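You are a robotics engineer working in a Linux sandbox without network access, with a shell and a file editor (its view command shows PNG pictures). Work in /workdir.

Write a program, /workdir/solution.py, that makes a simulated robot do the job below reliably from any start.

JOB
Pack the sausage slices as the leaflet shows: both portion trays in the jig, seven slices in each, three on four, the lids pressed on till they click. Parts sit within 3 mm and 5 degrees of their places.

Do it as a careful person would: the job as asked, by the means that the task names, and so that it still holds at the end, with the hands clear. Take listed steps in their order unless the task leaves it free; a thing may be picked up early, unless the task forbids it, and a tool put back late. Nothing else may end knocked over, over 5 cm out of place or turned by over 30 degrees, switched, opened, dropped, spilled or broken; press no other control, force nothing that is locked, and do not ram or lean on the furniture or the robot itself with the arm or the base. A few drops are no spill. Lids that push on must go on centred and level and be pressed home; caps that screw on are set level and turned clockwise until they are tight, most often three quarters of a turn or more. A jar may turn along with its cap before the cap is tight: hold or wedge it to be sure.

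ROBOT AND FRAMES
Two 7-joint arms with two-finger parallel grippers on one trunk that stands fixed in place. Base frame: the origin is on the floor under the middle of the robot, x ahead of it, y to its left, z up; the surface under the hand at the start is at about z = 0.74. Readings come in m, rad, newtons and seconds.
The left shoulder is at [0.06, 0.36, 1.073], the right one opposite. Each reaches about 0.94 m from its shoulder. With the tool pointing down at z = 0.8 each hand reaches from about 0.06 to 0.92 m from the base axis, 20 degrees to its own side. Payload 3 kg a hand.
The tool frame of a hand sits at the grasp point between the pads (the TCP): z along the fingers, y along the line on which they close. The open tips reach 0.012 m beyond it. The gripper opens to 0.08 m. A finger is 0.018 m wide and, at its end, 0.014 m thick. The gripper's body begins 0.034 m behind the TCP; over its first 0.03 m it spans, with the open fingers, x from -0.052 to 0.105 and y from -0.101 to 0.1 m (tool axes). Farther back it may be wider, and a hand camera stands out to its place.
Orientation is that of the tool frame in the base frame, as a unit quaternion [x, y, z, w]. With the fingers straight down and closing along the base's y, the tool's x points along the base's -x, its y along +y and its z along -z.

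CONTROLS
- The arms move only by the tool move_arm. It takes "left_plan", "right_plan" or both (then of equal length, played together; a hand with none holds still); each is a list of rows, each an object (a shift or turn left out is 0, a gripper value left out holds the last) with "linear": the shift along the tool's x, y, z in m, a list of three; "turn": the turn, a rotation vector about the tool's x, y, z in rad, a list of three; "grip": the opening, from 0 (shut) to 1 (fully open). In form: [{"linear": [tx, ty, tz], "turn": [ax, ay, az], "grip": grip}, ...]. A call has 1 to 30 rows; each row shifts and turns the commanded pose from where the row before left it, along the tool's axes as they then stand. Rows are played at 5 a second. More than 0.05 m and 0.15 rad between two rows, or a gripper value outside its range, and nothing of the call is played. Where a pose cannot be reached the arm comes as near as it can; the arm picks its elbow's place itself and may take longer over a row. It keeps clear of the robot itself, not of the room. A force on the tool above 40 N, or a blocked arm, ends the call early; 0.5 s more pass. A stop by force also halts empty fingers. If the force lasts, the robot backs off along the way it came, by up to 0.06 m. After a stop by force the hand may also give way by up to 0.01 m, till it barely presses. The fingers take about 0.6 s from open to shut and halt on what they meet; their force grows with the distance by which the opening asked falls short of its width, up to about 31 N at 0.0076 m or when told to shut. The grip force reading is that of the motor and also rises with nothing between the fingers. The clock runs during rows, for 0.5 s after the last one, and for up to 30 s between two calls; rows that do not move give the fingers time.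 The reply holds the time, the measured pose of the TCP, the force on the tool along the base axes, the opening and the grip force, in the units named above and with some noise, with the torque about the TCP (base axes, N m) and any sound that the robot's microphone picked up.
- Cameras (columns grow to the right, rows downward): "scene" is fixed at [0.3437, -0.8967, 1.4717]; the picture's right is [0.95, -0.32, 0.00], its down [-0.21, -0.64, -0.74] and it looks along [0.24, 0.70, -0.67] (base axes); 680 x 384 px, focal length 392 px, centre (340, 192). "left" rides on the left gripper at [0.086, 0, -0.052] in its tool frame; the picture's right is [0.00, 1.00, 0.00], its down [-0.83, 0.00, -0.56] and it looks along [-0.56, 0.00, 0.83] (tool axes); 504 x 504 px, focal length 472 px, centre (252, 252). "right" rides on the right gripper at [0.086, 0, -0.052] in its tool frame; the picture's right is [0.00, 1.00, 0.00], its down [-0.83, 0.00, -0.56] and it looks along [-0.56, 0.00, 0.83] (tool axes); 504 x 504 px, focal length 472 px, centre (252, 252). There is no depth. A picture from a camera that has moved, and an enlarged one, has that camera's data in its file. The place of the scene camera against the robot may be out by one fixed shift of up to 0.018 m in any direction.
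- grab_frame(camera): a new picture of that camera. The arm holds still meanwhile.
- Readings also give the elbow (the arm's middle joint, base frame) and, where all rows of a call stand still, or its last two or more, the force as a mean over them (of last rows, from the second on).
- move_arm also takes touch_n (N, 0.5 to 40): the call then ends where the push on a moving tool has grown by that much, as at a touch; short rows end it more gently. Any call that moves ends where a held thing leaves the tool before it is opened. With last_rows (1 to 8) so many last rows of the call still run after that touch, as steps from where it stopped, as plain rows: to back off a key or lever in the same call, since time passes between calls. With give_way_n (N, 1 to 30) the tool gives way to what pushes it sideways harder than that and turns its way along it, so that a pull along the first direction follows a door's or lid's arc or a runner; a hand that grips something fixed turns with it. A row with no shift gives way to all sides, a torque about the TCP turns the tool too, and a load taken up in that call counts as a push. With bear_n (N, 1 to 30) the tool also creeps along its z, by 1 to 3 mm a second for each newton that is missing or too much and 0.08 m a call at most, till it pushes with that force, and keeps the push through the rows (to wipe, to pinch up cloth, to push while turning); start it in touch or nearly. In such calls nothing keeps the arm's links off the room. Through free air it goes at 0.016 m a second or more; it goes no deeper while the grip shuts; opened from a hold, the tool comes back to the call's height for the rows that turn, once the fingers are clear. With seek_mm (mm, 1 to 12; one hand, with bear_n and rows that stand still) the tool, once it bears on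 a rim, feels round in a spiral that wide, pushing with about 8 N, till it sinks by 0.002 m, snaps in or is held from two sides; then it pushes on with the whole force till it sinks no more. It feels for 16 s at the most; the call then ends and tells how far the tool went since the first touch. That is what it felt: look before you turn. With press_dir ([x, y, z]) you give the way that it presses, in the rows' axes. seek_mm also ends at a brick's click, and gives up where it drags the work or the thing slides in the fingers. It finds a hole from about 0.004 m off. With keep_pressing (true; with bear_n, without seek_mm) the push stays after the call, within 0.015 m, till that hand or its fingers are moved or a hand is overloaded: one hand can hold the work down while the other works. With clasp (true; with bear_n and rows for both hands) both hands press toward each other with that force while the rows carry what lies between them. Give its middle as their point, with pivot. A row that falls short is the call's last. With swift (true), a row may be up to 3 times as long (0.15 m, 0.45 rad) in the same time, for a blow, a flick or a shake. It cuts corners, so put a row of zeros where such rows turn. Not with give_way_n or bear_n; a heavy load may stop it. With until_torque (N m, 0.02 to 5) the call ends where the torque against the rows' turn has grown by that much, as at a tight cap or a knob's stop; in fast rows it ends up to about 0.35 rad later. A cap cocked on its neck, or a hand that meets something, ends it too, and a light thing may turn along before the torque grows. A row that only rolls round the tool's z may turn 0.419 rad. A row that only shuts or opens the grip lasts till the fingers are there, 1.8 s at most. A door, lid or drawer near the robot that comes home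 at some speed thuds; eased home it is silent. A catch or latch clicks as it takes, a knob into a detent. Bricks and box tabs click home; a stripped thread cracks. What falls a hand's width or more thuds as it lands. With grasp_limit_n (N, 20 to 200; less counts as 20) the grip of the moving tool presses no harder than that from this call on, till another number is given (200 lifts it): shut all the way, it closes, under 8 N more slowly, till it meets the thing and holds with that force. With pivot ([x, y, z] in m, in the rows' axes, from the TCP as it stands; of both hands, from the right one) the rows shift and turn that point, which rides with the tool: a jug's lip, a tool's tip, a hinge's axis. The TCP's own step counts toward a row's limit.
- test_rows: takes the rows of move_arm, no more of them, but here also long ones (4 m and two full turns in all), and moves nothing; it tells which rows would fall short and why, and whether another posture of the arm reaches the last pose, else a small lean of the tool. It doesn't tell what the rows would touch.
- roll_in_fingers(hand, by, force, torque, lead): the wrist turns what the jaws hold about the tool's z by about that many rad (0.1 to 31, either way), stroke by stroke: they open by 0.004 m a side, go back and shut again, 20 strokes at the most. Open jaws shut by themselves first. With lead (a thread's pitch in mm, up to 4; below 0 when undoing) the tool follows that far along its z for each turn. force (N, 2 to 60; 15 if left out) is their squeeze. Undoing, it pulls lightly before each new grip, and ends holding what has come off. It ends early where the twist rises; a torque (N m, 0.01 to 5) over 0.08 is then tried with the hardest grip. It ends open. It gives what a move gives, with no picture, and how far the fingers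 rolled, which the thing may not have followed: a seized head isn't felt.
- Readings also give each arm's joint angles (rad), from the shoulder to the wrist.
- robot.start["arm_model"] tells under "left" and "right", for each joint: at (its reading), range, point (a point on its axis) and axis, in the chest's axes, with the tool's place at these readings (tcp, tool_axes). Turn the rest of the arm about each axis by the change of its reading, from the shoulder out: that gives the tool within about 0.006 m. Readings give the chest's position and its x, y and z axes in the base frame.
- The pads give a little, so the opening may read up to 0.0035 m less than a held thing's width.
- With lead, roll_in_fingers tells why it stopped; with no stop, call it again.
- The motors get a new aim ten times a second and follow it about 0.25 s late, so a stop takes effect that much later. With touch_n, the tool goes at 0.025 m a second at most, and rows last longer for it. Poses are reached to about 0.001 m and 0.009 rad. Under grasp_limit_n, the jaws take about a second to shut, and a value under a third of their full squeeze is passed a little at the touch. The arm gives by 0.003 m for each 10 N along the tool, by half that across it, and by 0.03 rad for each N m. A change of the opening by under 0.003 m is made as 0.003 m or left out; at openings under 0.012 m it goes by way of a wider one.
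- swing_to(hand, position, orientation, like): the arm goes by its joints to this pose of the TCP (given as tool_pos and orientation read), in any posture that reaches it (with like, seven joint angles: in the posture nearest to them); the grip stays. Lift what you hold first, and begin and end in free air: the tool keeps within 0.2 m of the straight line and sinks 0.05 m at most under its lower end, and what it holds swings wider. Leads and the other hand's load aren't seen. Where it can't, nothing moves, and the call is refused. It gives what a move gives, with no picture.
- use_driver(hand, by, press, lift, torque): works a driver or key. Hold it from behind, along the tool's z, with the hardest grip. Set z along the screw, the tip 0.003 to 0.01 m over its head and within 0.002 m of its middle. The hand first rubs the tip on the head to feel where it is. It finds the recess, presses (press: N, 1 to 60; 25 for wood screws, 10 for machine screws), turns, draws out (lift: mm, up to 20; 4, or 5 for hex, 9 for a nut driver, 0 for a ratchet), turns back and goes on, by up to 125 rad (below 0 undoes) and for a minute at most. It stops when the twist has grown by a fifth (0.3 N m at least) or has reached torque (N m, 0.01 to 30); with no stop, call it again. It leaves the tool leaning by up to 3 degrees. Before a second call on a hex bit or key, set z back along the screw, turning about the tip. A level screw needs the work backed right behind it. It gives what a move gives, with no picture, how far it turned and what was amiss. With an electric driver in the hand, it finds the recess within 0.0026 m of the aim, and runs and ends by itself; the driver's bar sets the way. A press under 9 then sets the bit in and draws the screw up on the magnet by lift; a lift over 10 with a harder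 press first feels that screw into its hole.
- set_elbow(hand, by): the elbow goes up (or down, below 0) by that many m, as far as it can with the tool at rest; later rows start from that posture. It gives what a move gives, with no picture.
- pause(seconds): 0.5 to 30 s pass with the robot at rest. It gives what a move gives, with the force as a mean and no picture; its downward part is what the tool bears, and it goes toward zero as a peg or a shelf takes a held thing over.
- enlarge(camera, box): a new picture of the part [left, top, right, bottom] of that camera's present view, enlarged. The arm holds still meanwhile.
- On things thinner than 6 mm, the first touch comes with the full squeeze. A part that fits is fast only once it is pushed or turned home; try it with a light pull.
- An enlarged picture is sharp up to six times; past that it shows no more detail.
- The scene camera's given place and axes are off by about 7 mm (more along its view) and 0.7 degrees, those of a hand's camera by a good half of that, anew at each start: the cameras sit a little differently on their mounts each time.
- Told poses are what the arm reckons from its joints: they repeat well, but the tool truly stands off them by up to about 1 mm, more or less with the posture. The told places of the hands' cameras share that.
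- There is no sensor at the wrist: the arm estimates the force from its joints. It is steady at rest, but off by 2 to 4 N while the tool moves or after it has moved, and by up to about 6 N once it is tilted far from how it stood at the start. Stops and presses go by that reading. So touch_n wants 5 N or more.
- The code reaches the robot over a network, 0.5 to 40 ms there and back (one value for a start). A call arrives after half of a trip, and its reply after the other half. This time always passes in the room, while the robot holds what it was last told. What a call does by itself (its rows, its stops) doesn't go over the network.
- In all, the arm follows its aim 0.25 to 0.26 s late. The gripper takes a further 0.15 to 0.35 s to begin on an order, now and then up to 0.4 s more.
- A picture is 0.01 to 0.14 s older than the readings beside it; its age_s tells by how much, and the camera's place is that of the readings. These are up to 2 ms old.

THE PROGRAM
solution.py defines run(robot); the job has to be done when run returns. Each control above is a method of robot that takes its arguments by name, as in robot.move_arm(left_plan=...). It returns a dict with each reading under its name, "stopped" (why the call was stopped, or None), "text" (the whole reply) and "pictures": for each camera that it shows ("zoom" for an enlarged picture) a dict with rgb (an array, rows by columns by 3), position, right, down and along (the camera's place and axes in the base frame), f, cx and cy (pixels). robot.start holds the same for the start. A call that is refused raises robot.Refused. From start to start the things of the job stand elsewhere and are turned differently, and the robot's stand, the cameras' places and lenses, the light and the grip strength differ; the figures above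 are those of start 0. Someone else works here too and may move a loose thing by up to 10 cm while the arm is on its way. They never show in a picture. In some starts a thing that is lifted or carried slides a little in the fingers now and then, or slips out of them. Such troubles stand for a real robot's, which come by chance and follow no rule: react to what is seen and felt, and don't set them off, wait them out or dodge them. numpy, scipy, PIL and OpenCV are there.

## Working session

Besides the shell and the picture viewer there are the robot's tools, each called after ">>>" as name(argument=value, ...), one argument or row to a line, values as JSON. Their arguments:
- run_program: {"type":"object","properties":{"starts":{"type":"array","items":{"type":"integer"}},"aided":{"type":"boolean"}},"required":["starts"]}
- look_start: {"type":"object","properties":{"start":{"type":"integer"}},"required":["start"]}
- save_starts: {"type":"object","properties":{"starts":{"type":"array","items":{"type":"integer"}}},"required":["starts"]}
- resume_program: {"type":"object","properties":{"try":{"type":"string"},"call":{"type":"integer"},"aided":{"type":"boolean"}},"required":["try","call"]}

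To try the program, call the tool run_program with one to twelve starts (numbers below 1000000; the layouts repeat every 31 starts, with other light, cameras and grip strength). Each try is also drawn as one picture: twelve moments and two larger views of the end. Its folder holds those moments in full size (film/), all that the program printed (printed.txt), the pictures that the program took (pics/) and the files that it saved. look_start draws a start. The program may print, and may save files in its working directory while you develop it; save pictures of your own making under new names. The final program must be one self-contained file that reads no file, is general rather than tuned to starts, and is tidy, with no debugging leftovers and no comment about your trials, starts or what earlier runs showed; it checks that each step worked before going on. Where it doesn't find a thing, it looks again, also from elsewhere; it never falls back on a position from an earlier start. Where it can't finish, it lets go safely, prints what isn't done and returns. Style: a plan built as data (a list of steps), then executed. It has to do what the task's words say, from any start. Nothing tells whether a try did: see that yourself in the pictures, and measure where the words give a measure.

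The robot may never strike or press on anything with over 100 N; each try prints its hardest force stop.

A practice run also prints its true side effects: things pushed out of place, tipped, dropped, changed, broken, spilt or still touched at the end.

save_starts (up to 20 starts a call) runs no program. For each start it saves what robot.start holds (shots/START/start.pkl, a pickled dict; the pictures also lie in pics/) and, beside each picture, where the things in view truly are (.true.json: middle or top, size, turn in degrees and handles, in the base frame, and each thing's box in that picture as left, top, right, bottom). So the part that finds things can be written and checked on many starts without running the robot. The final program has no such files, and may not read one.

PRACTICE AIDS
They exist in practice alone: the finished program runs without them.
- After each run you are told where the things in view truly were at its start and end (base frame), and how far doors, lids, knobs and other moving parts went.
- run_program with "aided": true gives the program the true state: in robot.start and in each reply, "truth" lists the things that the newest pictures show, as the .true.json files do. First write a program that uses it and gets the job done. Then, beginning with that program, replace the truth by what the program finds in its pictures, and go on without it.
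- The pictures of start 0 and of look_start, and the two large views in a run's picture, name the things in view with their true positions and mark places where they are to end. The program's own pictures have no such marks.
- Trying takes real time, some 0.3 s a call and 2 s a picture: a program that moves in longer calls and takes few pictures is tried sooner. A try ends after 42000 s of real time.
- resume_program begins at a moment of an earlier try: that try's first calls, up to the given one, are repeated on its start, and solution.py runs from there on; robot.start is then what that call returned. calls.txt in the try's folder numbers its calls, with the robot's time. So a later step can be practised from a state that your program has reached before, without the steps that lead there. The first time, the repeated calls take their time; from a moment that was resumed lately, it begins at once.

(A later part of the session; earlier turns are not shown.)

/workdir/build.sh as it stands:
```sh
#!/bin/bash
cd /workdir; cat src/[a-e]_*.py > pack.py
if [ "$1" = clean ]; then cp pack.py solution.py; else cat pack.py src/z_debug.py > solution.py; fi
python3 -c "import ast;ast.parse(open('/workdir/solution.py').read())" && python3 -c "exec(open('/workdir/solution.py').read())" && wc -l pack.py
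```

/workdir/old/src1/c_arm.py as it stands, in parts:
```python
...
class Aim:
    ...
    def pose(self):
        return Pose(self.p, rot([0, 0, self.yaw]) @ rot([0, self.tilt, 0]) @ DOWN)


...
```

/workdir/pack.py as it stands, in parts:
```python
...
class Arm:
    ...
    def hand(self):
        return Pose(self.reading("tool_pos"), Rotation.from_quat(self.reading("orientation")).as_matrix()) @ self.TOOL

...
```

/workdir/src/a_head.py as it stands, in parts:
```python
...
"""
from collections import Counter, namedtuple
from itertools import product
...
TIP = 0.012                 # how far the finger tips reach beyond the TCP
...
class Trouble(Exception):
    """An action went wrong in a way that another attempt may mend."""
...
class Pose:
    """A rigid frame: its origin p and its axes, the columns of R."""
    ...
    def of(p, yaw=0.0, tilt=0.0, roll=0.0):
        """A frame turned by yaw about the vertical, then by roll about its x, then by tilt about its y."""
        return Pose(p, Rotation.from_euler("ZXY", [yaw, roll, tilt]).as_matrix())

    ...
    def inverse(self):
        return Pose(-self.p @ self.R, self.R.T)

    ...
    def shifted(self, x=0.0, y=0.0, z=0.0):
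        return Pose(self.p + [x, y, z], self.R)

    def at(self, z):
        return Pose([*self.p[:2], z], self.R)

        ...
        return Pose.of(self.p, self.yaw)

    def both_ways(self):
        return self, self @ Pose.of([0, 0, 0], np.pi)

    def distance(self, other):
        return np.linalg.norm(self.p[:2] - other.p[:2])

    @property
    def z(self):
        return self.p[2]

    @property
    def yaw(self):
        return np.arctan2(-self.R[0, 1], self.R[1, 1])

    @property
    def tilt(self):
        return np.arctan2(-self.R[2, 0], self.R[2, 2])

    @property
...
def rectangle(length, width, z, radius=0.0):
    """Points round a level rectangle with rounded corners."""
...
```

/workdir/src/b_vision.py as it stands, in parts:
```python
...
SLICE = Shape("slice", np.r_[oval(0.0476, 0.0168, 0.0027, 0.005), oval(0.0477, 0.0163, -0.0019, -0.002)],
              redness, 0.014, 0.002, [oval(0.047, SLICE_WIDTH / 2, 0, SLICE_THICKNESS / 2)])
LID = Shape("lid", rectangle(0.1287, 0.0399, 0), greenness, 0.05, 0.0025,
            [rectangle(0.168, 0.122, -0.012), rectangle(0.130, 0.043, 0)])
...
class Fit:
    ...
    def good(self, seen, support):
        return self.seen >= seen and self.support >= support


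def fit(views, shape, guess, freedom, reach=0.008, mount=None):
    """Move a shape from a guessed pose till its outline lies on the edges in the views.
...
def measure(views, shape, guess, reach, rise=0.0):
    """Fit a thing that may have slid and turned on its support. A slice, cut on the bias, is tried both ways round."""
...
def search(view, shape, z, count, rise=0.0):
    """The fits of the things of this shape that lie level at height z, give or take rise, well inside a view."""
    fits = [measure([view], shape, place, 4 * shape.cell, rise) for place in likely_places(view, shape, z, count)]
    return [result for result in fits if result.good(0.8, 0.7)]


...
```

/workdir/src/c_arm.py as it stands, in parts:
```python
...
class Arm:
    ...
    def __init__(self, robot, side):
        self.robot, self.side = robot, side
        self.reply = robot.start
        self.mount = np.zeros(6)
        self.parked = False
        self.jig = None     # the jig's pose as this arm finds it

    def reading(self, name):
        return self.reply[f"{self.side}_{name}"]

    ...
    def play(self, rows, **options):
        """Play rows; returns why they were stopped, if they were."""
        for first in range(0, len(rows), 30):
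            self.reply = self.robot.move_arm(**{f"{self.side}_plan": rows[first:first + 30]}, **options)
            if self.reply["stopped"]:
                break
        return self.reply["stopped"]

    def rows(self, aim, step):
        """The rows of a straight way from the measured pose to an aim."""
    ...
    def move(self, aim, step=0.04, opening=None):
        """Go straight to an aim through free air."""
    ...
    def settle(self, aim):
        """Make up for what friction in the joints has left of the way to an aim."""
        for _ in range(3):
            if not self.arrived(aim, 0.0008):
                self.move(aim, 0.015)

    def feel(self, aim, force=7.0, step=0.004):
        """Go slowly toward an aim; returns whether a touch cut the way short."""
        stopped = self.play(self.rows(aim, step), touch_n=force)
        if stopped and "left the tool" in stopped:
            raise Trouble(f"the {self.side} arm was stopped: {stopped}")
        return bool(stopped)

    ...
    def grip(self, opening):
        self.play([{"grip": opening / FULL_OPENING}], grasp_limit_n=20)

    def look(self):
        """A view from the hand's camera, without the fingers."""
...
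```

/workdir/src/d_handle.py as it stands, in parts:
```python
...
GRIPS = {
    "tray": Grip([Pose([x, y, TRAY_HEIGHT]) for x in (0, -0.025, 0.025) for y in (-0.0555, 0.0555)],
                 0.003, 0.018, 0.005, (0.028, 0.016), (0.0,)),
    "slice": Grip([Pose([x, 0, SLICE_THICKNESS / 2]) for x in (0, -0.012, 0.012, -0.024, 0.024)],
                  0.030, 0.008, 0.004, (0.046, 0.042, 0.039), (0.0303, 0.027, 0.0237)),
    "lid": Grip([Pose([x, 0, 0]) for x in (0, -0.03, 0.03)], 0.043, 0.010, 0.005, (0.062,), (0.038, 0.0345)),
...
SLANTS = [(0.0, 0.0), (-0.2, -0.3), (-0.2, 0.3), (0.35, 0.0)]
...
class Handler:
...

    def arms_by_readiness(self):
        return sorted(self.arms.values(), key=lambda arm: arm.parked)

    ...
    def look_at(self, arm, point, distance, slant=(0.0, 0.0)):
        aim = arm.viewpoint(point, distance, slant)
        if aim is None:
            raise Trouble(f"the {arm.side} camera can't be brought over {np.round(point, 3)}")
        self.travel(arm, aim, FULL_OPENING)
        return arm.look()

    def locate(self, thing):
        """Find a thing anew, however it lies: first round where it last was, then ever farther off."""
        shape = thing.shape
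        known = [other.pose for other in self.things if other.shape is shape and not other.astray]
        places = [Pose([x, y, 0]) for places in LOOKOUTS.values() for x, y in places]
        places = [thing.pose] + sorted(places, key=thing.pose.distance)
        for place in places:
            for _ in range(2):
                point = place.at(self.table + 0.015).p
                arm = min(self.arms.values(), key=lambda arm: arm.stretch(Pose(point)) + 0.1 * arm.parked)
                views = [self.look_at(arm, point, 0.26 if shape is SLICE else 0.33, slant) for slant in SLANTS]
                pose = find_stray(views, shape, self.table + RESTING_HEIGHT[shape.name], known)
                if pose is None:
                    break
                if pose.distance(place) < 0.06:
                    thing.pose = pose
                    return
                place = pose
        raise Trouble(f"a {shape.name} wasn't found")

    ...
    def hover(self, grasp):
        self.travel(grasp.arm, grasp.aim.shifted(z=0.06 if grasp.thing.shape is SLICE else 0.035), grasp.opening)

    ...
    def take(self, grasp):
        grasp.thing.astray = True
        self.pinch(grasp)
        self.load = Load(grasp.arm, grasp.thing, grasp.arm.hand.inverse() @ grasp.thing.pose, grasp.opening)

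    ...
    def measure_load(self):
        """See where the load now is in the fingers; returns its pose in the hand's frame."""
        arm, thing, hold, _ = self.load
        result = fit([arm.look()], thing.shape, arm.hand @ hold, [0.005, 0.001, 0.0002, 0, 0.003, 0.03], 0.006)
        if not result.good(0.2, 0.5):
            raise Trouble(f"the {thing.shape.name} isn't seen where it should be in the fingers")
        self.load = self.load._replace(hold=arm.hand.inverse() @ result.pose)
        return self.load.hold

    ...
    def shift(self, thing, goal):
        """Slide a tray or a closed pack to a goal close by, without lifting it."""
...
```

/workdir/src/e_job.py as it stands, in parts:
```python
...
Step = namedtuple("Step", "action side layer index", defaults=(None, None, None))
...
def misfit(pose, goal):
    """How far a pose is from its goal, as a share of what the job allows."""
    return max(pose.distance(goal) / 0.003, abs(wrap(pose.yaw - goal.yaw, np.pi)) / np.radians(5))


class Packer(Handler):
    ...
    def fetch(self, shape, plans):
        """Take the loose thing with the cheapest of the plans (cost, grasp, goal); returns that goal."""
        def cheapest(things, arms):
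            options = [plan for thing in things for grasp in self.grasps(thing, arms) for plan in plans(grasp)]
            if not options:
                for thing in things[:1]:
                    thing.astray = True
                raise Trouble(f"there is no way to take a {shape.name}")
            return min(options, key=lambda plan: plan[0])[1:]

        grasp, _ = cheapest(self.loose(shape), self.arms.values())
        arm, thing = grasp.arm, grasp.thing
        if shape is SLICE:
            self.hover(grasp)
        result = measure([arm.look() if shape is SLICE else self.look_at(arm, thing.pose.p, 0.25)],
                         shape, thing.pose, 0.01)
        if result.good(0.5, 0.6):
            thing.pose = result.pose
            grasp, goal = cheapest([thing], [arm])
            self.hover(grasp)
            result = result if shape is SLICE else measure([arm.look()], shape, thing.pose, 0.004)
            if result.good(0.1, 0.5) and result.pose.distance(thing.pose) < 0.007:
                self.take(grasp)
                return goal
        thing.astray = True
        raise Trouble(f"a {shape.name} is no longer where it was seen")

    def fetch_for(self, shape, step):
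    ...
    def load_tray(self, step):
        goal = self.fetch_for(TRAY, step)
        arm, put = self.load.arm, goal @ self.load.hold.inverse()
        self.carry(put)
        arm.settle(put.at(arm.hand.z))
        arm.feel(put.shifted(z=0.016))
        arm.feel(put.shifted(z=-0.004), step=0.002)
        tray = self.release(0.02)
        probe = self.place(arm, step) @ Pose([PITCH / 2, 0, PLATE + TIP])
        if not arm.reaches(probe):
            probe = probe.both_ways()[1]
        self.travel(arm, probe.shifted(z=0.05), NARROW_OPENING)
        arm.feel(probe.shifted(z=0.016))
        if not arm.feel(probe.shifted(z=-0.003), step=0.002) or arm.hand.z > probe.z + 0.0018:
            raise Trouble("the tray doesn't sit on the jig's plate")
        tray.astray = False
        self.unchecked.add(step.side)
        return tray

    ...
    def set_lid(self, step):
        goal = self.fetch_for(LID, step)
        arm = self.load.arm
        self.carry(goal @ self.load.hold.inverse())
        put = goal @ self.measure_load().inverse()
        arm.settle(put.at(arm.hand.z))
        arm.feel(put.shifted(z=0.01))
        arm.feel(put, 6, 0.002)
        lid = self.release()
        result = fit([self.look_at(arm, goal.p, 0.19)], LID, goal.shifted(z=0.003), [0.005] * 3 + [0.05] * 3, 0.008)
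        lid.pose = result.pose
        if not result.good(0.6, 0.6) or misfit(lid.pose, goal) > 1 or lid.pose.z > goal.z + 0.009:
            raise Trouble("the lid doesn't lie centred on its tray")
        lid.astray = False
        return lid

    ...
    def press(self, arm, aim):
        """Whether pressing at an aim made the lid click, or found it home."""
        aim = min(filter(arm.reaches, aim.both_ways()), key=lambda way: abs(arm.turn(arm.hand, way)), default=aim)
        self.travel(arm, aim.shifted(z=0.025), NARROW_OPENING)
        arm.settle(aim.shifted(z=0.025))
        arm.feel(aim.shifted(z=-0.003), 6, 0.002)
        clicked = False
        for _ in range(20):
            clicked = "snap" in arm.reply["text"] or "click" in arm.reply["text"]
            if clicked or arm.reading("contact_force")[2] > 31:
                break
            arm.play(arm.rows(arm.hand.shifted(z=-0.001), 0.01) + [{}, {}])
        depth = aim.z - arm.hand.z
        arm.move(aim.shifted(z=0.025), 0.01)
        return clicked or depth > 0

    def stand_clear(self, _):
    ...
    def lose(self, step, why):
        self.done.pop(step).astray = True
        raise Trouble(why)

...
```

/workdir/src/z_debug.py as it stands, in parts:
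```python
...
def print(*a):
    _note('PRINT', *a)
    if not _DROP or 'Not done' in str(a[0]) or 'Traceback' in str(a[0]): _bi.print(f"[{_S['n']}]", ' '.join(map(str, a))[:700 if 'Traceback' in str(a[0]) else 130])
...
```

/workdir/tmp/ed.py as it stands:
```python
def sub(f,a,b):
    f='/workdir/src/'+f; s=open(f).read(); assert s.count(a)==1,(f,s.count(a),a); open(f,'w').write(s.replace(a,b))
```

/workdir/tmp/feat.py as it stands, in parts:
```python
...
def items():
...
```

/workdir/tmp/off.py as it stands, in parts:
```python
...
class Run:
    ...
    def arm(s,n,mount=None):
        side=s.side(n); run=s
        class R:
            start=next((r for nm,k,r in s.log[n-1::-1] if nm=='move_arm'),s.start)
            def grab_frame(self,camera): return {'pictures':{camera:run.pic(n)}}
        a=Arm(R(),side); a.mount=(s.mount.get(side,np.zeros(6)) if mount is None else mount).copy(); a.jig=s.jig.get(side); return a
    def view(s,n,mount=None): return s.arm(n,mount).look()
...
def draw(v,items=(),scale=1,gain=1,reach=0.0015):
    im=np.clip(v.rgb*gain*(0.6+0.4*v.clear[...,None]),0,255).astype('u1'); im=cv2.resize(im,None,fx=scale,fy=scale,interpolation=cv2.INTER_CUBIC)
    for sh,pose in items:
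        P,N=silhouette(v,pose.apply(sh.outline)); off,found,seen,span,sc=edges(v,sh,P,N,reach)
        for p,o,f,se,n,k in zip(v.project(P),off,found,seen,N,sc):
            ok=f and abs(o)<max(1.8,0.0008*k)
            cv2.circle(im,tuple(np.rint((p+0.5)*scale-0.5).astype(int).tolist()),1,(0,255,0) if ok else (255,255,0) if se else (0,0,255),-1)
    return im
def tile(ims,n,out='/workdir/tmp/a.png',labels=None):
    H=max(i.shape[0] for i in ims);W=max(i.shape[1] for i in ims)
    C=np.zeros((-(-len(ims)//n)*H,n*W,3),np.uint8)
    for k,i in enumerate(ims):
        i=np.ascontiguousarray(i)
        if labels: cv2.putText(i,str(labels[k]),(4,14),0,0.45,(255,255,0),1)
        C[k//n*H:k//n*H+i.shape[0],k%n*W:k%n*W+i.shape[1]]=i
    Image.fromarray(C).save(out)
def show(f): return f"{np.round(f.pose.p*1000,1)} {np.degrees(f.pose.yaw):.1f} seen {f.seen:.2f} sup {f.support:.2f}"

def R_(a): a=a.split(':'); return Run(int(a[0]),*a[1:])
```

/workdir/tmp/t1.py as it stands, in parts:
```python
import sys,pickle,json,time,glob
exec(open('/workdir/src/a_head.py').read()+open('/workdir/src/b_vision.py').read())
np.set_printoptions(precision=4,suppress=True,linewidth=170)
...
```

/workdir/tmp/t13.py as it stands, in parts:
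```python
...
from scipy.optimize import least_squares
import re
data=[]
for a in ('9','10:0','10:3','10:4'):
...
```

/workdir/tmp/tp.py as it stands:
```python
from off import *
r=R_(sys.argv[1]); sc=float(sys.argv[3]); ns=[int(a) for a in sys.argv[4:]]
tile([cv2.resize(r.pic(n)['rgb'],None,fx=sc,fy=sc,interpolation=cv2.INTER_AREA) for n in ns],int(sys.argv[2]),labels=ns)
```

View /workdir/tmp/a.png

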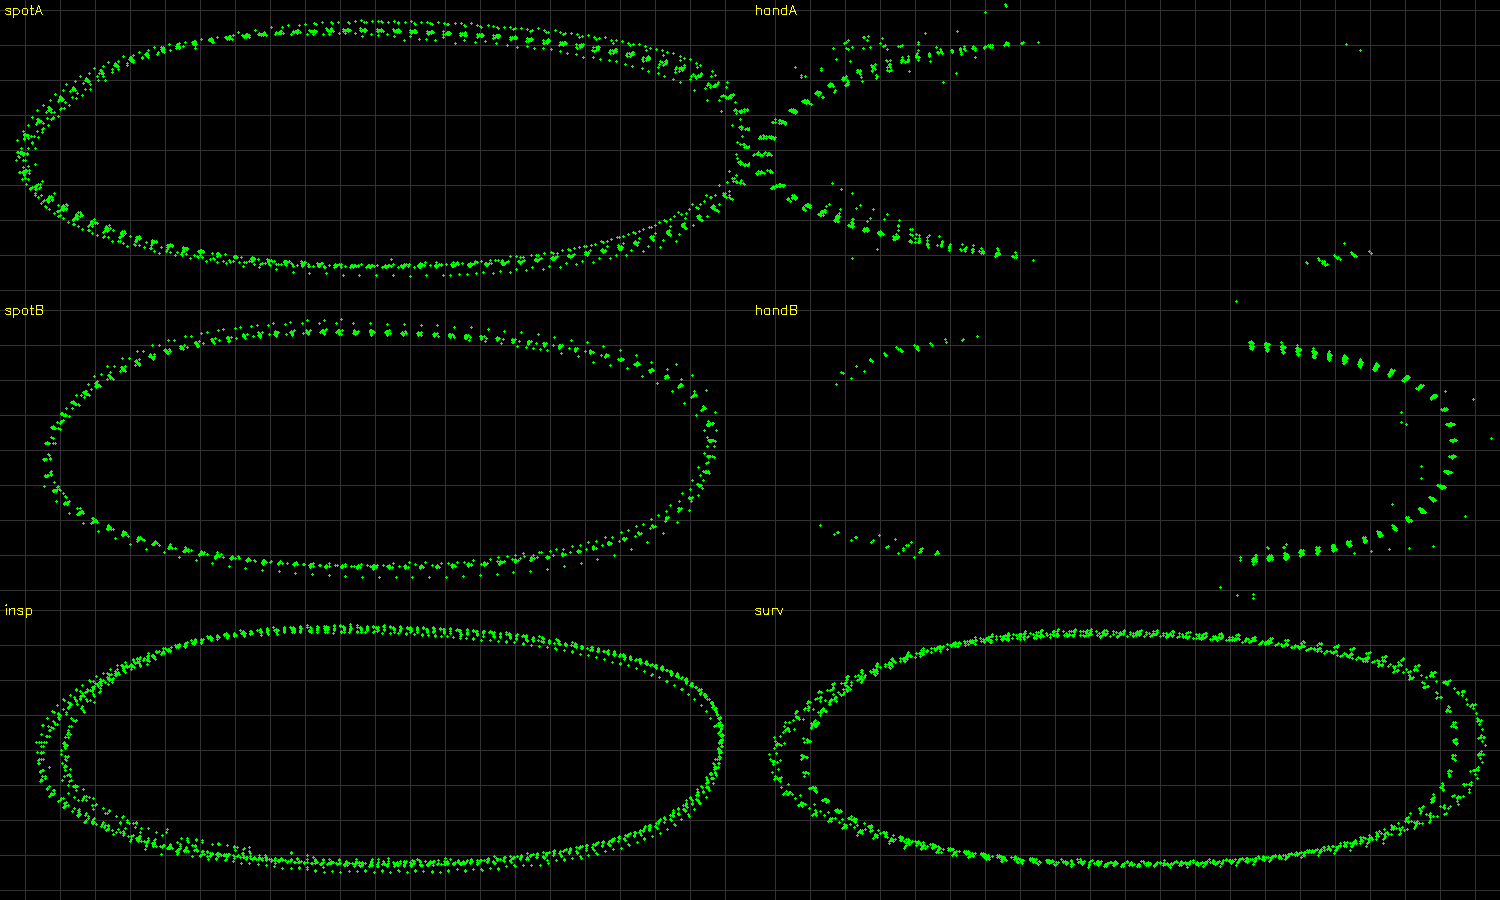

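```bash
cd /workdir/tmp && cat > t27.py <<'E'
from off import *
r=R_('12:0'); ims=[]
G={490:(Pose.of([.540,-.544,.762],np.radians(26))),496:None,518:Pose.of([.582,-.155,.792]),525:Pose.of([.564,.379,.762],np.radians(172)),532:None,554:Pose.of([.581,-.004,.792])}
for n,g in G.items():
    v=r.view(n); arm=r.arm(n)
    if g is None: g=arm.hand@Pose([0,0,-.002])
    out=[]
    for L,W in ((.1287,.0399),(.1295,.0405),(.130,.041),(.1305,.042)):
        sh=LID._replace(outline=rectangle(L,W,0)); f=fit([v],sh,g,[.004,.004,0.0,0,0,.06],0.006); out.append(round(f.support,2))
    f2=fit([v],LID,g,[.004,.004,0.003,0,0,.06],0.006); print(n,out,'free z',show(f2),g.z)
    f=fit([v],LID,g,[.004,.004,0.0,0,0,.06],0.006)
    ims.append(draw(v,[(LID,f.pose)],1,1.2))
tile(ims,3,labels=list(G))
E
python3 t27.py
```

```text
490 [np.float64(0.5), np.float64(0.8), np.float64(0.88), np.float64(0.9)] free z [ 539.  -544.7  765. ] 26.1 seen 1.00 sup 0.96 0.762
496 [np.float64(0.67), np.float64(0.67), np.float64(0.67), np.float64(0.99)] free z [ 579.5 -155.4  811.7] 0.5 seen 0.34 sup 1.00 0.808500071998632
518 [np.float64(0.81), np.float64(0.93), np.float64(0.96), np.float64(0.67)] free z [ 582.3 -155.6  794.5] 0.3 seen 1.00 sup 0.96 0.792
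525 [np.float64(0.55), np.float64(0.85), np.float64(0.89), np.float64(0.91)] free z [564.6 379.2 765.1] 171.6 seen 1.00 sup 0.97 0.762
532 [np.float64(0.69), np.float64(0.65), np.float64(0.63), np.float64(0.63)] free z [578.3  -4.2 822.2] 179.6 seen 0.40 sup 0.97 0.82520003999944
554 [np.float64(0.85), np.float64(0.96), np.float64(0.99), np.float64(0.72)] free z [580.6  -3.5 794.8] -0.4 seen 1.00 sup 0.99 0.792
```

View /workdir/tmp/a.png

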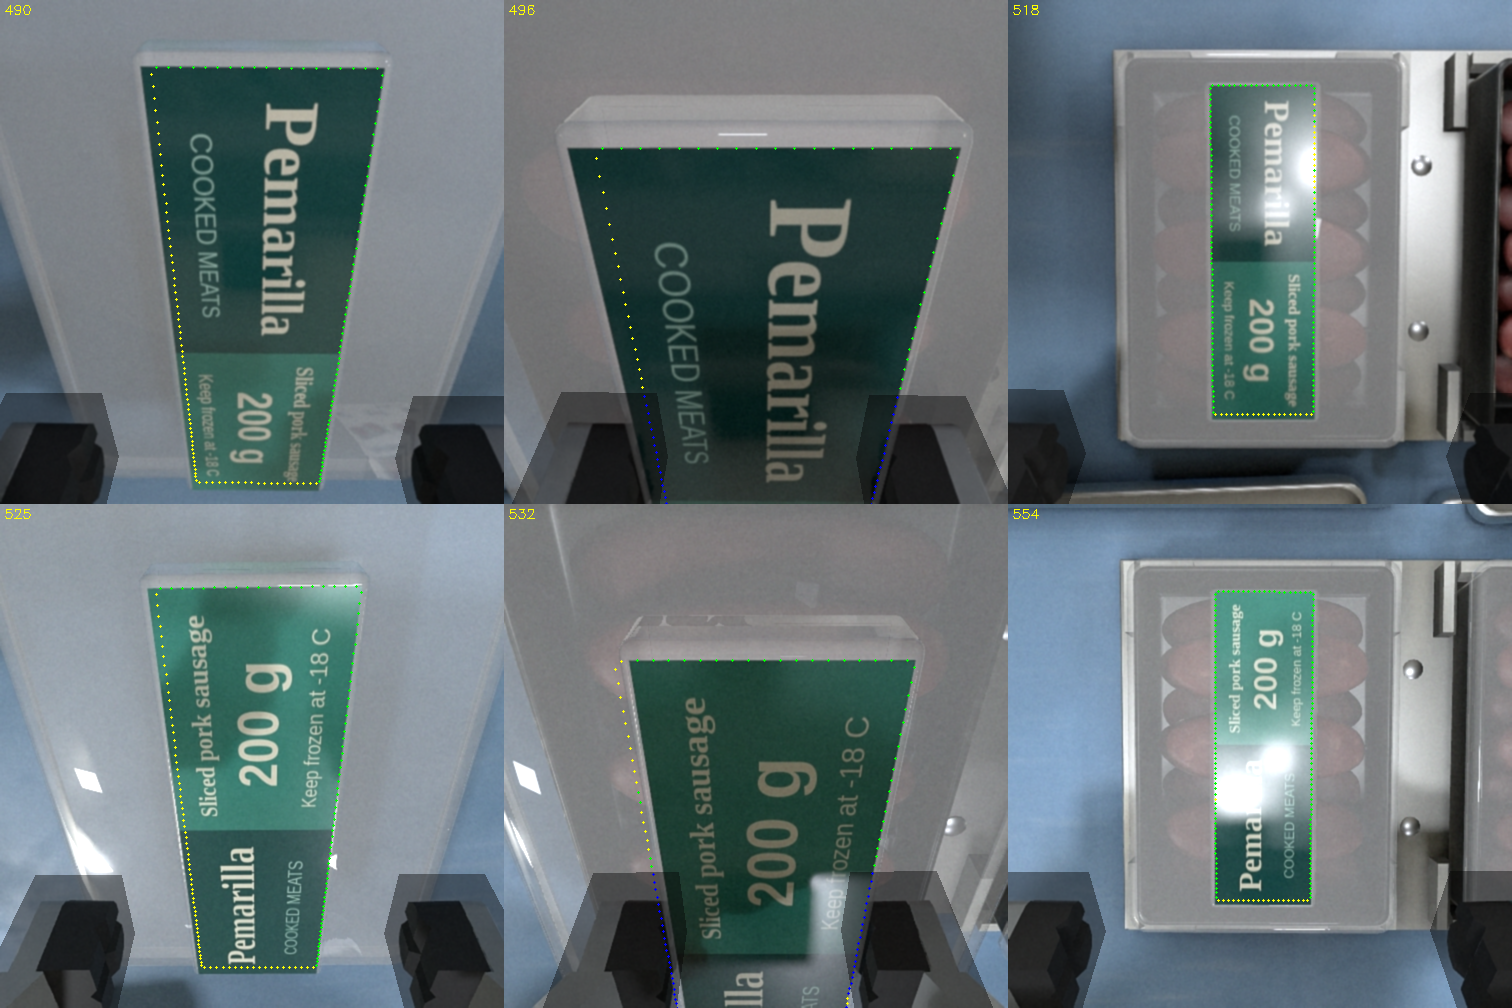

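```bash
cd /workdir/tmp && cat > t28.py <<'E'
from off import *
r=R_('12:0')
for ns,g in (((487,490),Pose.of([.540,-.544,.763],np.radians(26))),((521,525),Pose.of([.564,.379,.763],np.radians(172)))):
    vs=[r.view(n) for n in ns]
    for L,W in ((.1287,.0399),(.1295,.0402),(.130,.040),(.130,.0405),(.131,.041)):
        sh=LID._replace(outline=rectangle(L,W,0))
        print(L,W,[show(fit([v],sh,g,[.004,.004,0.005,0,0,.06],0.006)) for v in vs], show(fit(vs,sh,g,[.004,.004,0.005,0,0,.06],0.006)))
sh=LID._replace(outline=rectangle(.130,.040,0))
for n in (496,532):
    v=r.view(n); arm=r.arm(n); g=arm.hand@Pose([0,0,-.002])
    for fr in ([.005,.001,.003,0,0,.03],[.005,.001,.003,0,0.05,.03],[.005,.001,.001,0,0.1,.03]):
        f=fit([v],sh,g,fr,0.006); h=arm.hand.inverse()@f.pose; print(n,h.p*1000,np.degrees([h.yaw,h.tilt]),f.seen,f.support)
for n in range(527,537):
    nm,k,x=r.log[n-1]
    if nm=='move_arm': print(n,x['left_tool_pos'],x['left_contact_force'],x['left_gripper_width'],x['left_finger_force'],len(k['left_plan']))
E
python3 t28.py; grep -h -i "lid" ../start0/pics/000_scene*.json | head -5; ls ../shots | head -3; python3 - <<'E'
import json,glob
for f in glob.glob('/workdir/shots/0/pics/*.true.json')[:1]:
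    for t in json.load(open(f)):
        if 'lid' in str(t): print(t)
E
```

```text
0.1287 0.0399 ['[ 540.3 -544.3  762.5] 26.2 seen 1.00 sup 1.00', '[ 539.  -544.7  765. ] 26.1 seen 1.00 sup 0.96'] [ 539.3 -544.6  764.8] 26.1 seen 1.00 sup 0.93
0.1295 0.0402 ['[ 540.3 -544.3  761. ] 26.2 seen 1.00 sup 1.00', '[ 539.5 -544.5  764.4] 26.1 seen 1.00 sup 0.96'] [ 539.5 -544.4  764.3] 26.1 seen 1.00 sup 0.92
0.13 0.04 ['[ 540.4 -544.3  760.5] 26.2 seen 1.00 sup 1.00', '[ 539.6 -544.4  764.9] 26.1 seen 1.00 sup 0.94'] [ 539.6 -544.4  764.5] 26.1 seen 1.00 sup 0.91
0.13 0.0405 ['[ 540.4 -544.3  759.9] 26.2 seen 1.00 sup 1.00', '[ 539.8 -544.3  763.9] 26.1 seen 1.00 sup 0.97'] [ 539.8 -544.3  763.9] 26.1 seen 1.00 sup 0.90
0.131 0.041 ['[ 540.5 -544.3  757.8] 26.2 seen 1.00 sup 0.99', '[ 540.5 -543.9  763.1] 26.1 seen 1.00 sup 0.97'] [ 540.6 -543.9  762.9] 26.1 seen 1.00 sup 0.84
0.1287 0.0399 ['[563.8 379.3 764. ] 171.5 seen 1.00 sup 1.00', '[564.6 379.2 765.1] 171.6 seen 1.00 sup 0.97'] [564.1 379.3 764.7] 171.5 seen 1.00 sup 0.98
0.1295 0.0402 ['[563.8 379.3 762.4] 171.5 seen 1.00 sup 1.00', '[564.1 379.3 764.4] 171.6 seen 1.00 sup 0.97'] [564.  379.3 764.3] 171.5 seen 1.00 sup 0.98
0.13 0.04 ['[563.8 379.3 761.9] 171.5 seen 1.00 sup 1.00', '[563.9 379.3 764.9] 171.6 seen 1.00 sup 0.94'] [563.9 379.3 764.5] 171.6 seen 1.00 sup 0.96
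0.13 0.0405 ['[563.9 379.3 761.2] 171.5 seen 1.00 sup 1.00', '[563.6 379.4 763.9] 171.6 seen 1.00 sup 0.97'] [563.5 379.4 763.7] 171.6 seen 1.00 sup 0.97
0.131 0.041 ['[564.  379.3 759. ] 171.5 seen 1.00 sup 1.00', '[562.9 379.5 763. ] 171.6 seen 1.00 sup 0.97'] [562.9 379.5 762.9] 171.6 seen 1.00 sup 0.91
496 [-0.69   -0.1362  1.088 ] [0.382 0.   ] 0.3375 0.9999982443776948
496 [-0.7829 -0.1435  0.585 ] [0.3784 0.6399] 0.34375 0.9999953888377483
496 [-1.0669 -0.1033 -1.1286] [0.4246 2.6354] 0.34375 0.9975393180458242
532 [ 2.8042  0.4101 -5.176 ] [-0.177 -0.   ] 0.4 0.9687467402734873
532 [ 2.8575  0.4587 -4.9581] [-0.119  -0.3009] 0.4 0.9687407012779641
532 [ 3.0716  0.3225 -2.7544] [-0.265  -2.8656] 0.35625 0.9975315467264464
527 [0.5635, 0.3791, 0.764] [-0.3, 1.3, 0.2] 0.0619 0.0 3
528 [0.5635, 0.3792, 0.7641] [-0.5, 1.4, 0.6] 0.0398 8.0 1
529 [0.5636, 0.3791, 0.7641] [-0.3, 1.4, 0.3] 0.0389 5.8 2
530 [0.5645, 0.3793, 0.8273] [-1.1, 0.6, -1.0] 0.0389 6.6 6
531 [0.5804, -0.0037, 0.8272] [-1.5, 0.9, -0.2] 0.0389 5.9 15
533 [0.5813, -0.0041, 0.8046] [1.0, 2.2, 1.3] 0.0432 18.5 6
534 [0.581, -0.0032, 0.7953] [-1.6, -0.6, 1.9] 0.0433 18.8 6
535 [0.5809, -0.0031, 0.7942] [-1.2, 0.0, -0.3] 0.0624 0.0 1
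536 [0.5804, -0.0028, 0.8704] [-0.8, 0.5, -1.5] 0.0624 0.1 6
0
1
10
```

```bash
cd /workdir/tmp && cat > rd.py <<'E'
from off import *
r=R_(sys.argv[1])
for n in range(int(sys.argv[2]),int(sys.argv[3])+1):
    nm,k,x=r.log[n-1]
    if nm=='move_arm':
        h='left' if 'left_plan' in k else 'right'; rows=k[h+'_plan']
        print(n,h[0],np.round(np.array(x[h+'_tool_pos'])*1000,1).tolist(),x[h+'_contact_force'],'w',x[h+'_gripper_width'],'F',x[h+'_finger_force'],'rows',len(rows),[round(w['grip']*80,1) for w in rows if 'grip' in w] or '',k.get('touch_n',''),(x['stopped'] or '')[:70])
    else: print(n,nm)
E
python3 rd.py 12:0 490 502; tail -20 ../runs/011_start0/notes.txt | cut -c1-200; python3 tp.py 12:0 2 1 496 532
```

```text
490 grab_frame
491 r [540.3, -544.3, 763.8] [-1.2, -0.3, 1.7] w 0.0621 F 0.0 rows 9  7.0 
492 r [540.4, -544.3, 763.9] [-1.3, -1.1, 1.3] w 0.0398 F 7.5 rows 1 [38.0]  
493 r [540.5, -544.3, 763.9] [-1.3, -1.1, 1.4] w 0.0391 F 5.9 rows 2   
494 r [540.3, -544.0, 810.9] [-1.6, -0.2, -0.2] w 0.0391 F 5.6 rows 5   
495 r [580.9, -155.2, 810.5] [-1.5, 0.0, 0.8] w 0.0428 F 17.2 rows 16   
496 grab_frame
497 r [582.7, -156.0, 810.1] [-1.5, -0.5, 0.8] w 0.0433 F 19.1 rows 3   
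498 r [582.5, -156.6, 804.8] [-2.5, -0.6, 1.1] w 0.0433 F 18.8 rows 2  7.0 
499 r [582.1, -155.8, 795.2] [-1.5, 0.4, 2.1] w 0.0433 F 19.0 rows 6  6 
500 r [581.8, -155.8, 793.6] [-2.8, 0.0, 1.0] w 0.0624 F 0.0 rows 1 [62.0]  
501 r [581.9, -155.9, 870.7] [-1.6, -0.5, 0.2] w 0.0624 F 0.1 rows 6   
502 r [620.3, -154.8, 892.4] [-1.6, -0.2, -0.9] w 0.0801 F 0.2 rows 7 [80.0]  
[ 121]     fit lid pic 121 moved [-1.3, 0.3, 2.3] [0.0, 0.0, -0.0] seen 0.79 sup 1.00 
[ 127]     pinch 0.0403 3.9
[ 129]     right STOP stopped in row 3 (right hand): the held thing left the tool; the commanded pose is now the measured one  [548.9, -474.7, 829.9] [-2.2, -0.2, 0.8] 0.0391
[ 129] PRINT Traceback (most recent call last):
  File "solution.py", line 946, in run
    try: _run(_Proxy(robot))
         ~~~~^^^^^^^^^^^^^^^
  File "solution.py", line 984, in _run
    P.close_lid('right')
    ~~~~~~~~~~~^^^^^^^^^
  File "solution.py", line 917, in g
    r = f(self, *a, **k)
  File "solution.py", line 825, in close_lid
    arm.move(self.carrying(arm, held, goal, self.table + 0.09), 0.03)
    ~~~~~~~~^^^^^^^^^^^^^^^^^^^^^^^^^^^^^^^^^^^^^^^^^^^^^^^^^^^^^^^^^
  File "solution.py", line 426, in move
    raise Trouble(f"the {self.side} arm was stopped: {self.reply['stopped']}")
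<run_path>.Trouble: the right arm was stopped: stopped in row 3 (right hand): the held thing left the tool; the commanded pose is now the measured one

[ 129] real 130 s
```

```bash
cd /workdir/tmp && python3 - <<'E'
from ed import sub
sub('b_vision.py','rectangle(0.1287, 0.0399, 0), greenness','rectangle(0.1292, 0.0401, 0.0023), greenness')
sub('d_handle.py','''        result = fit([arm.look()], thing.shape, arm.hand @ hold, [0.005, 0.001, 0.0002, 0, 0.003, 0.03], 0.006)
''','''        shape = thing.shape
        if shape is LID:        # It gives in the grip.
            shape = shape._replace(outline=shape.outline * [1, arm.reading("gripper_width") / GRIPS["lid"].width, 1])
        result = fit([arm.look()], shape, arm.hand @ hold, [0.005, 0.001, 0.0002, 0, 0.003, 0.03], 0.006)
''')
sub('c_arm.py','''            self.reply = self.robot.move_arm(**{f"{self.side}_plan": rows[first:first + 30]}, **options)
''','''            try:
                self.reply = self.robot.move_arm(**{f"{self.side}_plan": rows[first:first + 30]}, **options)
            except self.robot.Refused as refusal:
                raise Trouble(f"a move of the {self.side} arm was refused: {refusal}") from refusal
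            self.clicked |= bool(re.search("heard.*(snap|click)", self.reply["text"]))
''')
sub('c_arm.py','''        self.parked = False
        self.jig = None ''','''        self.parked = False
        self.clicked = False    # whether a click was heard since this was last cleared
        self.jig = None ''')
sub('a_head.py','from collections import','import re\nfrom collections import')
sub('e_job.py','''        arm.feel(aim.shifted(z=-0.003), 6, 0.002)
        clicked = False
        for _ in range(20):
            clicked = "snap" in arm.reply["text"] or "click" in arm.reply["text"]
            if clicked or arm.reading("contact_force")[2] > 31:
                break
            arm.play(arm.rows(arm.hand.shifted(z=-0.001), 0.01) + [{}, {}])
        depth = aim.z - arm.hand.z
        arm.move(aim.shifted(z=0.025), 0.01)
        return clicked or depth > 0
''','''        arm.feel(aim.shifted(z=-0.003), 6, 0.002)
        for _ in range(20):
            if arm.clicked or arm.reading("contact_force")[2] > 33:
                break
            arm.play(arm.rows(arm.hand.shifted(z=-0.001), 0.01) + [{}, {}])
        arm.move(aim.shifted(z=0.025), 0.01)
        return arm.clicked
''')
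sub('e_job.py','"""Whether pressing at an aim made the lid click, or found it home."""','"""Press at an aim; returns whether the lid has clicked."""')
sub('e_job.py','''        arm.settle(put.at(arm.hand.z))
        arm.feel(put.shifted(z=0.01))
''','''        arm.settle(put.at(arm.hand.z))
        for each in self.arms.values():
            each.clicked = False
        arm.feel(put.shifted(z=0.01))
''')
sub('e_job.py','goal.shifted(z=0.003), [0.005] * 3','goal.shifted(z=0.0015), [0.005] * 3')
sub('e_job.py','lid.pose.z > goal.z + 0.009','lid.pose.z > goal.z + 0.006')
E
sed -n '/def set_lid/,/def stand_clear/p' ../src/e_job.py; grep -n "Refused" -r ../old | head -3; cat ../runs/012_start0/printed.txt | tail -5; ls ../runs/012_start0
```

```text
    def set_lid(self, step):
        goal = self.fetch_for(LID, step)
        arm = self.load.arm
        self.carry(goal @ self.load.hold.inverse())
        put = goal @ self.measure_load().inverse()
        arm.settle(put.at(arm.hand.z))
        for each in self.arms.values():
            each.clicked = False
        arm.feel(put.shifted(z=0.01))
        arm.feel(put, 6, 0.002)
        lid = self.release()
        result = fit([self.look_at(arm, goal.p, 0.19)], LID, goal.shifted(z=0.0015), [0.005] * 3 + [0.05] * 3, 0.008)
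        lid.pose = result.pose
        if not result.good(0.6, 0.6) or misfit(lid.pose, goal) > 1 or lid.pose.z > goal.z + 0.006:
            raise Trouble("the lid doesn't lie centred on its tray")
        lid.astray = False
        return lid

    def press_lid(self, step):
        """Press with the finger tips, a little harder each time, till the lid clicks; then centre the pack."""
        arm, lid = self.servers(step.side)[0], self.done[Step("set_lid", step.side)]
        home = self.place(arm, step)
        if not any(self.press(arm, home @ Pose([x, 0, TIP])) for x in (0, -0.045, 0.045)):
            self.lose(Step("set_lid", step.side), "the lid didn't click")
        goal = self.place(arm, Step("load_tray", step.side)).at(home.z)
        for _ in range(3):
            result = measure([self.look_at(arm, goal.p, 0.19)], LID, goal, 0.005)
            lid.pose = result.pose
            if not result.good(0.6, 0.6) or misfit(lid.pose, goal) < 0.45:
                break
            self.shift(lid, goal)

    def press(self, arm, aim):
        """Press at an aim; returns whether the lid has clicked."""
        aim = min(filter(arm.reaches, aim.both_ways()), key=lambda way: abs(arm.turn(arm.hand, way)), default=aim)
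        self.travel(arm, aim.shifted(z=0.025), NARROW_OPENING)
        arm.settle(aim.shifted(z=0.025))
        arm.feel(aim.shifted(z=-0.003), 6, 0.002)
        for _ in range(20):
            if arm.clicked or arm.reading("contact_force")[2] > 33:
                break
            arm.play(arm.rows(arm.hand.shifted(z=-0.001), 0.01) + [{}, {}])
        arm.move(aim.shifted(z=0.025), 0.01)
        return arm.clicked

    def stand_clear(self, _):
../old/src1/z_debug.py:21:    def __init__(s, r): s.r = r; s.start = r.start; s.Refused = r.Refused; _S['truth'] = r.start.get('truth')
[415] lay_slice left 1 -1: the slice isn't seen where it should be in the fingers
calls.txt
film
film.png
log.pkl
notes.txt
pics
printed.txt
solution.py
strays.pkl
```

```bash
cd /workdir/tmp && python3 - <<'E'
from ed import sub
sub('d_handle.py','''    def locate(self, thing):''','''    def sight(self, arm, shape, guess, distance):
        """The pose of a level thing near a guess, seen from a second and a third side if need be; or None."""
        for slant in SLANTS[:3]:
            result = measure([self.look_at(arm, guess.p, distance, slant)], shape, guess, 0.01, 0.003 * (shape is LID))
            if result.good(0.6, 0.65):
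                return result.pose
        return None

    def locate(self, thing):''')
sub('d_handle.py','''    def arms_by_readiness(self):''','''    @property
    def clicked(self):
        return any(arm.clicked for arm in self.arms.values())

    def arms_by_readiness(self):''')
sub('e_job.py','''        result = fit([self.look_at(arm, goal.p, 0.19)], LID, goal.shifted(z=0.0015), [0.005] * 3 + [0.05] * 3, 0.008)
        lid.pose = result.pose
        if not result.good(0.6, 0.6) or misfit(lid.pose, goal) > 1 or lid.pose.z > goal.z + 0.006:
            raise Trouble("the lid doesn't lie centred on its tray")
''','''        pose = goal if self.clicked else self.sight(arm, LID, goal, 0.19)
        if pose is None or misfit(pose, goal) > 1 or pose.z > goal.z + 0.006:
            raise Trouble("the lid doesn't lie centred on its tray")
''')
sub('e_job.py','''        if not any(self.press(arm, home @ Pose([x, 0, TIP])) for x in (0, -0.045, 0.045)):
            self.lose(Step("set_lid", step.side), "the lid didn't click")
''','''        for x in (0, -0.045, 0.045):
            if not self.clicked:
                self.press(arm, home @ Pose([x, 0, TIP]))
        if not self.clicked:
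            self.lose(Step("set_lid", step.side), "the lid didn't click")
''')
sub('e_job.py','''            result = measure([self.look_at(arm, goal.p, 0.19)], LID, goal, 0.005)
            lid.pose = result.pose
            if not result.good(0.6, 0.6) or misfit(lid.pose, goal) < 0.45:
                break
            self.shift(lid, goal)
''','''            pose = self.sight(arm, LID, goal, 0.19)
            if pose is None or misfit(pose, goal) < 0.45:
                break
            lid.pose = pose.at(goal.z)
            self.shift(lid, goal)
''')
sub('e_job.py','''        """Press at an aim; returns whether the lid has clicked."""
''','')
sub('e_job.py','''        arm.move(aim.shifted(z=0.025), 0.01)
        return arm.clicked
''','''        arm.move(aim.shifted(z=0.025), 0.01)
''')
sub('e_job.py','''        if shape is SLICE:
            self.hover(grasp)
        result = measure([arm.look() if shape is SLICE else self.look_at(arm, thing.pose.p, 0.25)],
                         shape, thing.pose, 0.01)
        if result.good(0.5, 0.6):
            thing.pose = result.pose
            grasp, goal = cheapest([thing], [arm])
            self.hover(grasp)
            result = result if shape is SLICE else measure([arm.look()], shape, thing.pose, 0.004)
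            if result.good(0.1, 0.5) and result.pose.distance(thing.pose) < 0.007:
                self.take(grasp)
                return goal
''','''        if shape is SLICE:
            self.hover(grasp)
            result = measure([arm.look()], shape, thing.pose, 0.01)
            pose = result.pose if result.good(0.5, 0.6) else None
        else:
            pose = self.sight(arm, shape, thing.pose, 0.25) if thing.pose.lean < 0.04 else thing.pose
        if pose is not None:
            thing.pose = pose
            grasp, goal = cheapest([thing], [arm])
            self.hover(grasp)
            result = measure([arm.look()], shape, pose, 0.004, 0.002 * (shape is LID))
            if result.good(0.1, 0.5) and result.pose.distance(pose) < 0.007:
                self.take(grasp)
                return goal
''')
E
sed -n '/def fetch(/,/def fetch_for/p' ../src/e_job.py
```

```text
    def fetch(self, shape, plans):
        """Take the loose thing with the cheapest of the plans (cost, grasp, goal); returns that goal."""
        def cheapest(things, arms):
            options = [plan for thing in things for grasp in self.grasps(thing, arms) for plan in plans(grasp)]
            if not options:
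                for thing in things[:1]:
                    thing.astray = True
                raise Trouble(f"there is no way to take a {shape.name}")
            return min(options, key=lambda plan: plan[0])[1:]

        grasp, _ = cheapest(self.loose(shape), self.arms.values())
        arm, thing = grasp.arm, grasp.thing
        if shape is SLICE:
            self.hover(grasp)
            result = measure([arm.look()], shape, thing.pose, 0.01)
            pose = result.pose if result.good(0.5, 0.6) else None
        else:
            pose = self.sight(arm, shape, thing.pose, 0.25) if thing.pose.lean < 0.04 else thing.pose
        if pose is not None:
            thing.pose = pose
            grasp, goal = cheapest([thing], [arm])
            self.hover(grasp)
            result = measure([arm.look()], shape, pose, 0.004, 0.002 * (shape is LID))
            if result.good(0.1, 0.5) and result.pose.distance(pose) < 0.007:
                self.take(grasp)
                return goal
        thing.astray = True
        raise Trouble(f"a {shape.name} is no longer where it was seen")

    def fetch_for(self, shape, step):
```

```bash
cd /workdir/tmp && python3 - <<'E'
from ed import sub
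sub('e_job.py','self.sight(arm, shape, thing.pose, 0.25) if thing.pose.lean < 0.04 else thing.pose','self.sight(arm, shape, thing.pose, 0.25)')
sub('d_handle.py','The pose of a level thing near a guess','The pose of a thing near a guess')
E
cd .. && ./build.sh
```

```text
1189 pack.py
```

>>> run_program(
  starts=[1,3],
  aided=true,
)

```text
start 1: the program ran to its end; ended at 1016 s after 653 calls; force stops 0; side effects: none; picture: runs/013_start1/film.png
truly, at the start (base frame, m): portion tray middle [0.648, 0.11, 0.756], turned -85.0 degrees; frozen sausage slice middle [0.828, 0.316, 0.749], turned -3.0 degrees; frozen sausage slice middle [0.821, 0.255, 0.749], turned 175.0 degrees; frozen sausage slice middle [0.828, 0.194, 0.749], turned 2.0 degrees; frozen sausage slice middle [0.826, 0.133, 0.749], turned -179.0 degrees; frozen sausage slice middle [0.823, 0.072, 0.749], turned 3.0 degrees; frozen sausage slice middle [0.826, 0.011, 0.749], turned 175.0 degrees; frozen sausage slice middle [0.825, -0.05, 0.749], turned -5.0 degrees; portion tray middle [0.6, -0.44, 0.756], turned 87.0 degrees; frozen sausage slice middle [0.83, -0.167, 0.749], turned 3.0 degrees; frozen sausage slice middle [0.826, -0.228, 0.749], turned -177.0 degrees; frozen sausage slice middle [0.826, -0.289, 0.749], turned -2.0 degrees; frozen sausage slice middle [0.832, -0.35, 0.749], turned 178.0 degrees; frozen sausage slice middle [0.826, -0.411, 0.749], turned -5.0 degrees; frozen sausage slice middle [0.829, -0.472, 0.749], turned 179.0 degrees; frozen sausage slice middle [0.821, -0.533, 0.749], turned 1.0 degrees
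truly, at the end (base frame, m): portion tray middle [0.63, -0.052, 0.76], turned -90.0 degrees; frozen sausage slice middle [0.592, -0.052, 0.764], turned -91.0 degrees; frozen sausage slice middle [0.612, -0.051, 0.753], turned -90.0 degrees; frozen sausage slice middle [0.65, -0.053, 0.753], turned -89.0 degrees; frozen sausage slice middle [0.592, -0.205, 0.764], turned -90.0 degrees; frozen sausage slice middle [0.669, -0.052, 0.764], turned -90.0 degrees; frozen sausage slice middle [0.63, -0.053, 0.764], turned -90.0 degrees; frozen sausage slice middle [0.631, -0.204, 0.764], turned -90.0 degrees; portion tray middle [0.631, -0.205, 0.76], turned 90.0 degrees; frozen sausage slice middle [0.669, -0.204, 0.764], turned -90.0 degrees; frozen sausage slice middle [0.572, -0.052, 0.753], turned -89.0 degrees; frozen sausage slice middle [0.688, -0.206, 0.753], turned -91.0 degrees; frozen sausage slice middle [0.612, -0.205, 0.753], turned -89.0 degrees; frozen sausage slice middle [0.573, -0.205, 0.753], turned -90.0 degrees; frozen sausage slice middle [0.651, -0.206, 0.753], turned -90.0 degrees; frozen sausage slice middle [0.688, -0.053, 0.753], turned -92.0 degrees
[94] load_tray right: the tray doesn't sit on the jig's plate

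start 3: the program ran to its end; ended at 1195 s after 717 calls; force stops 0; side effects: none; picture: runs/013_start3/film.png
truly, at the start (base frame, m): portion tray middle [0.505, 0.132, 0.756], turned -96.0 degrees; frozen sausage slice middle [0.775, 0.304, 0.749], turned -3.0 degrees; frozen sausage slice middle [0.768, 0.244, 0.749], turned 175.0 degrees; frozen sausage slice middle [0.775, 0.182, 0.749], turned 2.0 degrees; frozen sausage slice middle [0.773, 0.122, 0.749], turned -179.0 degrees; frozen sausage slice middle [0.77, 0.06, 0.749], turned 3.0 degrees; frozen sausage slice middle [0.774, -0.001, 0.749], turned 175.0 degrees; frozen sausage slice middle [0.772, -0.062, 0.749], turned -5.0 degrees; portion tray middle [0.542, -0.369, 0.756], turned -87.0 degrees; frozen sausage slice middle [0.763, -0.203, 0.749], turned 6.0 degrees; frozen sausage slice middle [0.762, -0.264, 0.749], turned -174.0 degrees; frozen sausage slice middle [0.765, -0.325, 0.749], turned 1.0 degrees; frozen sausage slice middle [0.774, -0.386, 0.749], turned -179.0 degrees; frozen sausage slice middle [0.772, -0.447, 0.749], turned -2.0 degrees; frozen sausage slice middle [0.777, -0.508, 0.749], turned -178.0 degrees; frozen sausage slice middle [0.773, -0.569, 0.749], turned 4.0 degrees
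truly, at the end (base frame, m): portion tray middle [0.582, -0.053, 0.76], turned -90.0 degrees; frozen sausage slice middle [0.582, -0.054, 0.764], turned -90.0 degrees; frozen sausage slice middle [0.601, -0.053, 0.753], turned -90.0 degrees; frozen sausage slice middle [0.544, -0.205, 0.764], turned -90.0 degrees; frozen sausage slice middle [0.543, -0.053, 0.764], turned -90.0 degrees; frozen sausage slice middle [0.62, -0.053, 0.764], turned -90.0 degrees; frozen sausage slice middle [0.582, -0.204, 0.764], turned -90.0 degrees; frozen sausage slice middle [0.563, -0.053, 0.753], turned -90.0 degrees; portion tray middle [0.581, -0.204, 0.76], turned -90.0 degrees; frozen sausage slice middle [0.639, -0.053, 0.753], turned -91.0 degrees; frozen sausage slice middle [0.524, -0.206, 0.753], turned -88.0 degrees; frozen sausage slice middle [0.641, -0.205, 0.753], turned -90.0 degrees; frozen sausage slice middle [0.563, -0.205, 0.753], turned -90.0 degrees; frozen sausage slice middle [0.6, -0.203, 0.753], turned -89.0 degrees; frozen sausage slice middle [0.523, -0.053, 0.753], turned -88.0 degrees; frozen sausage slice middle [0.621, -0.204, 0.764], turned -90.0 degrees
[94] load_tray right: the tray doesn't sit on the jig's plate
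[122] load_tray right: the tray doesn't sit on the jig's plate
[149] load_tray right: the tray doesn't sit on the jig's plate
[176] load_tray right: the tray doesn't sit on the jig's plate
[226] load_tray left: the tray doesn't sit on the jig's plate
[255] load_tray left: the tray doesn't sit on the jig's plate
```

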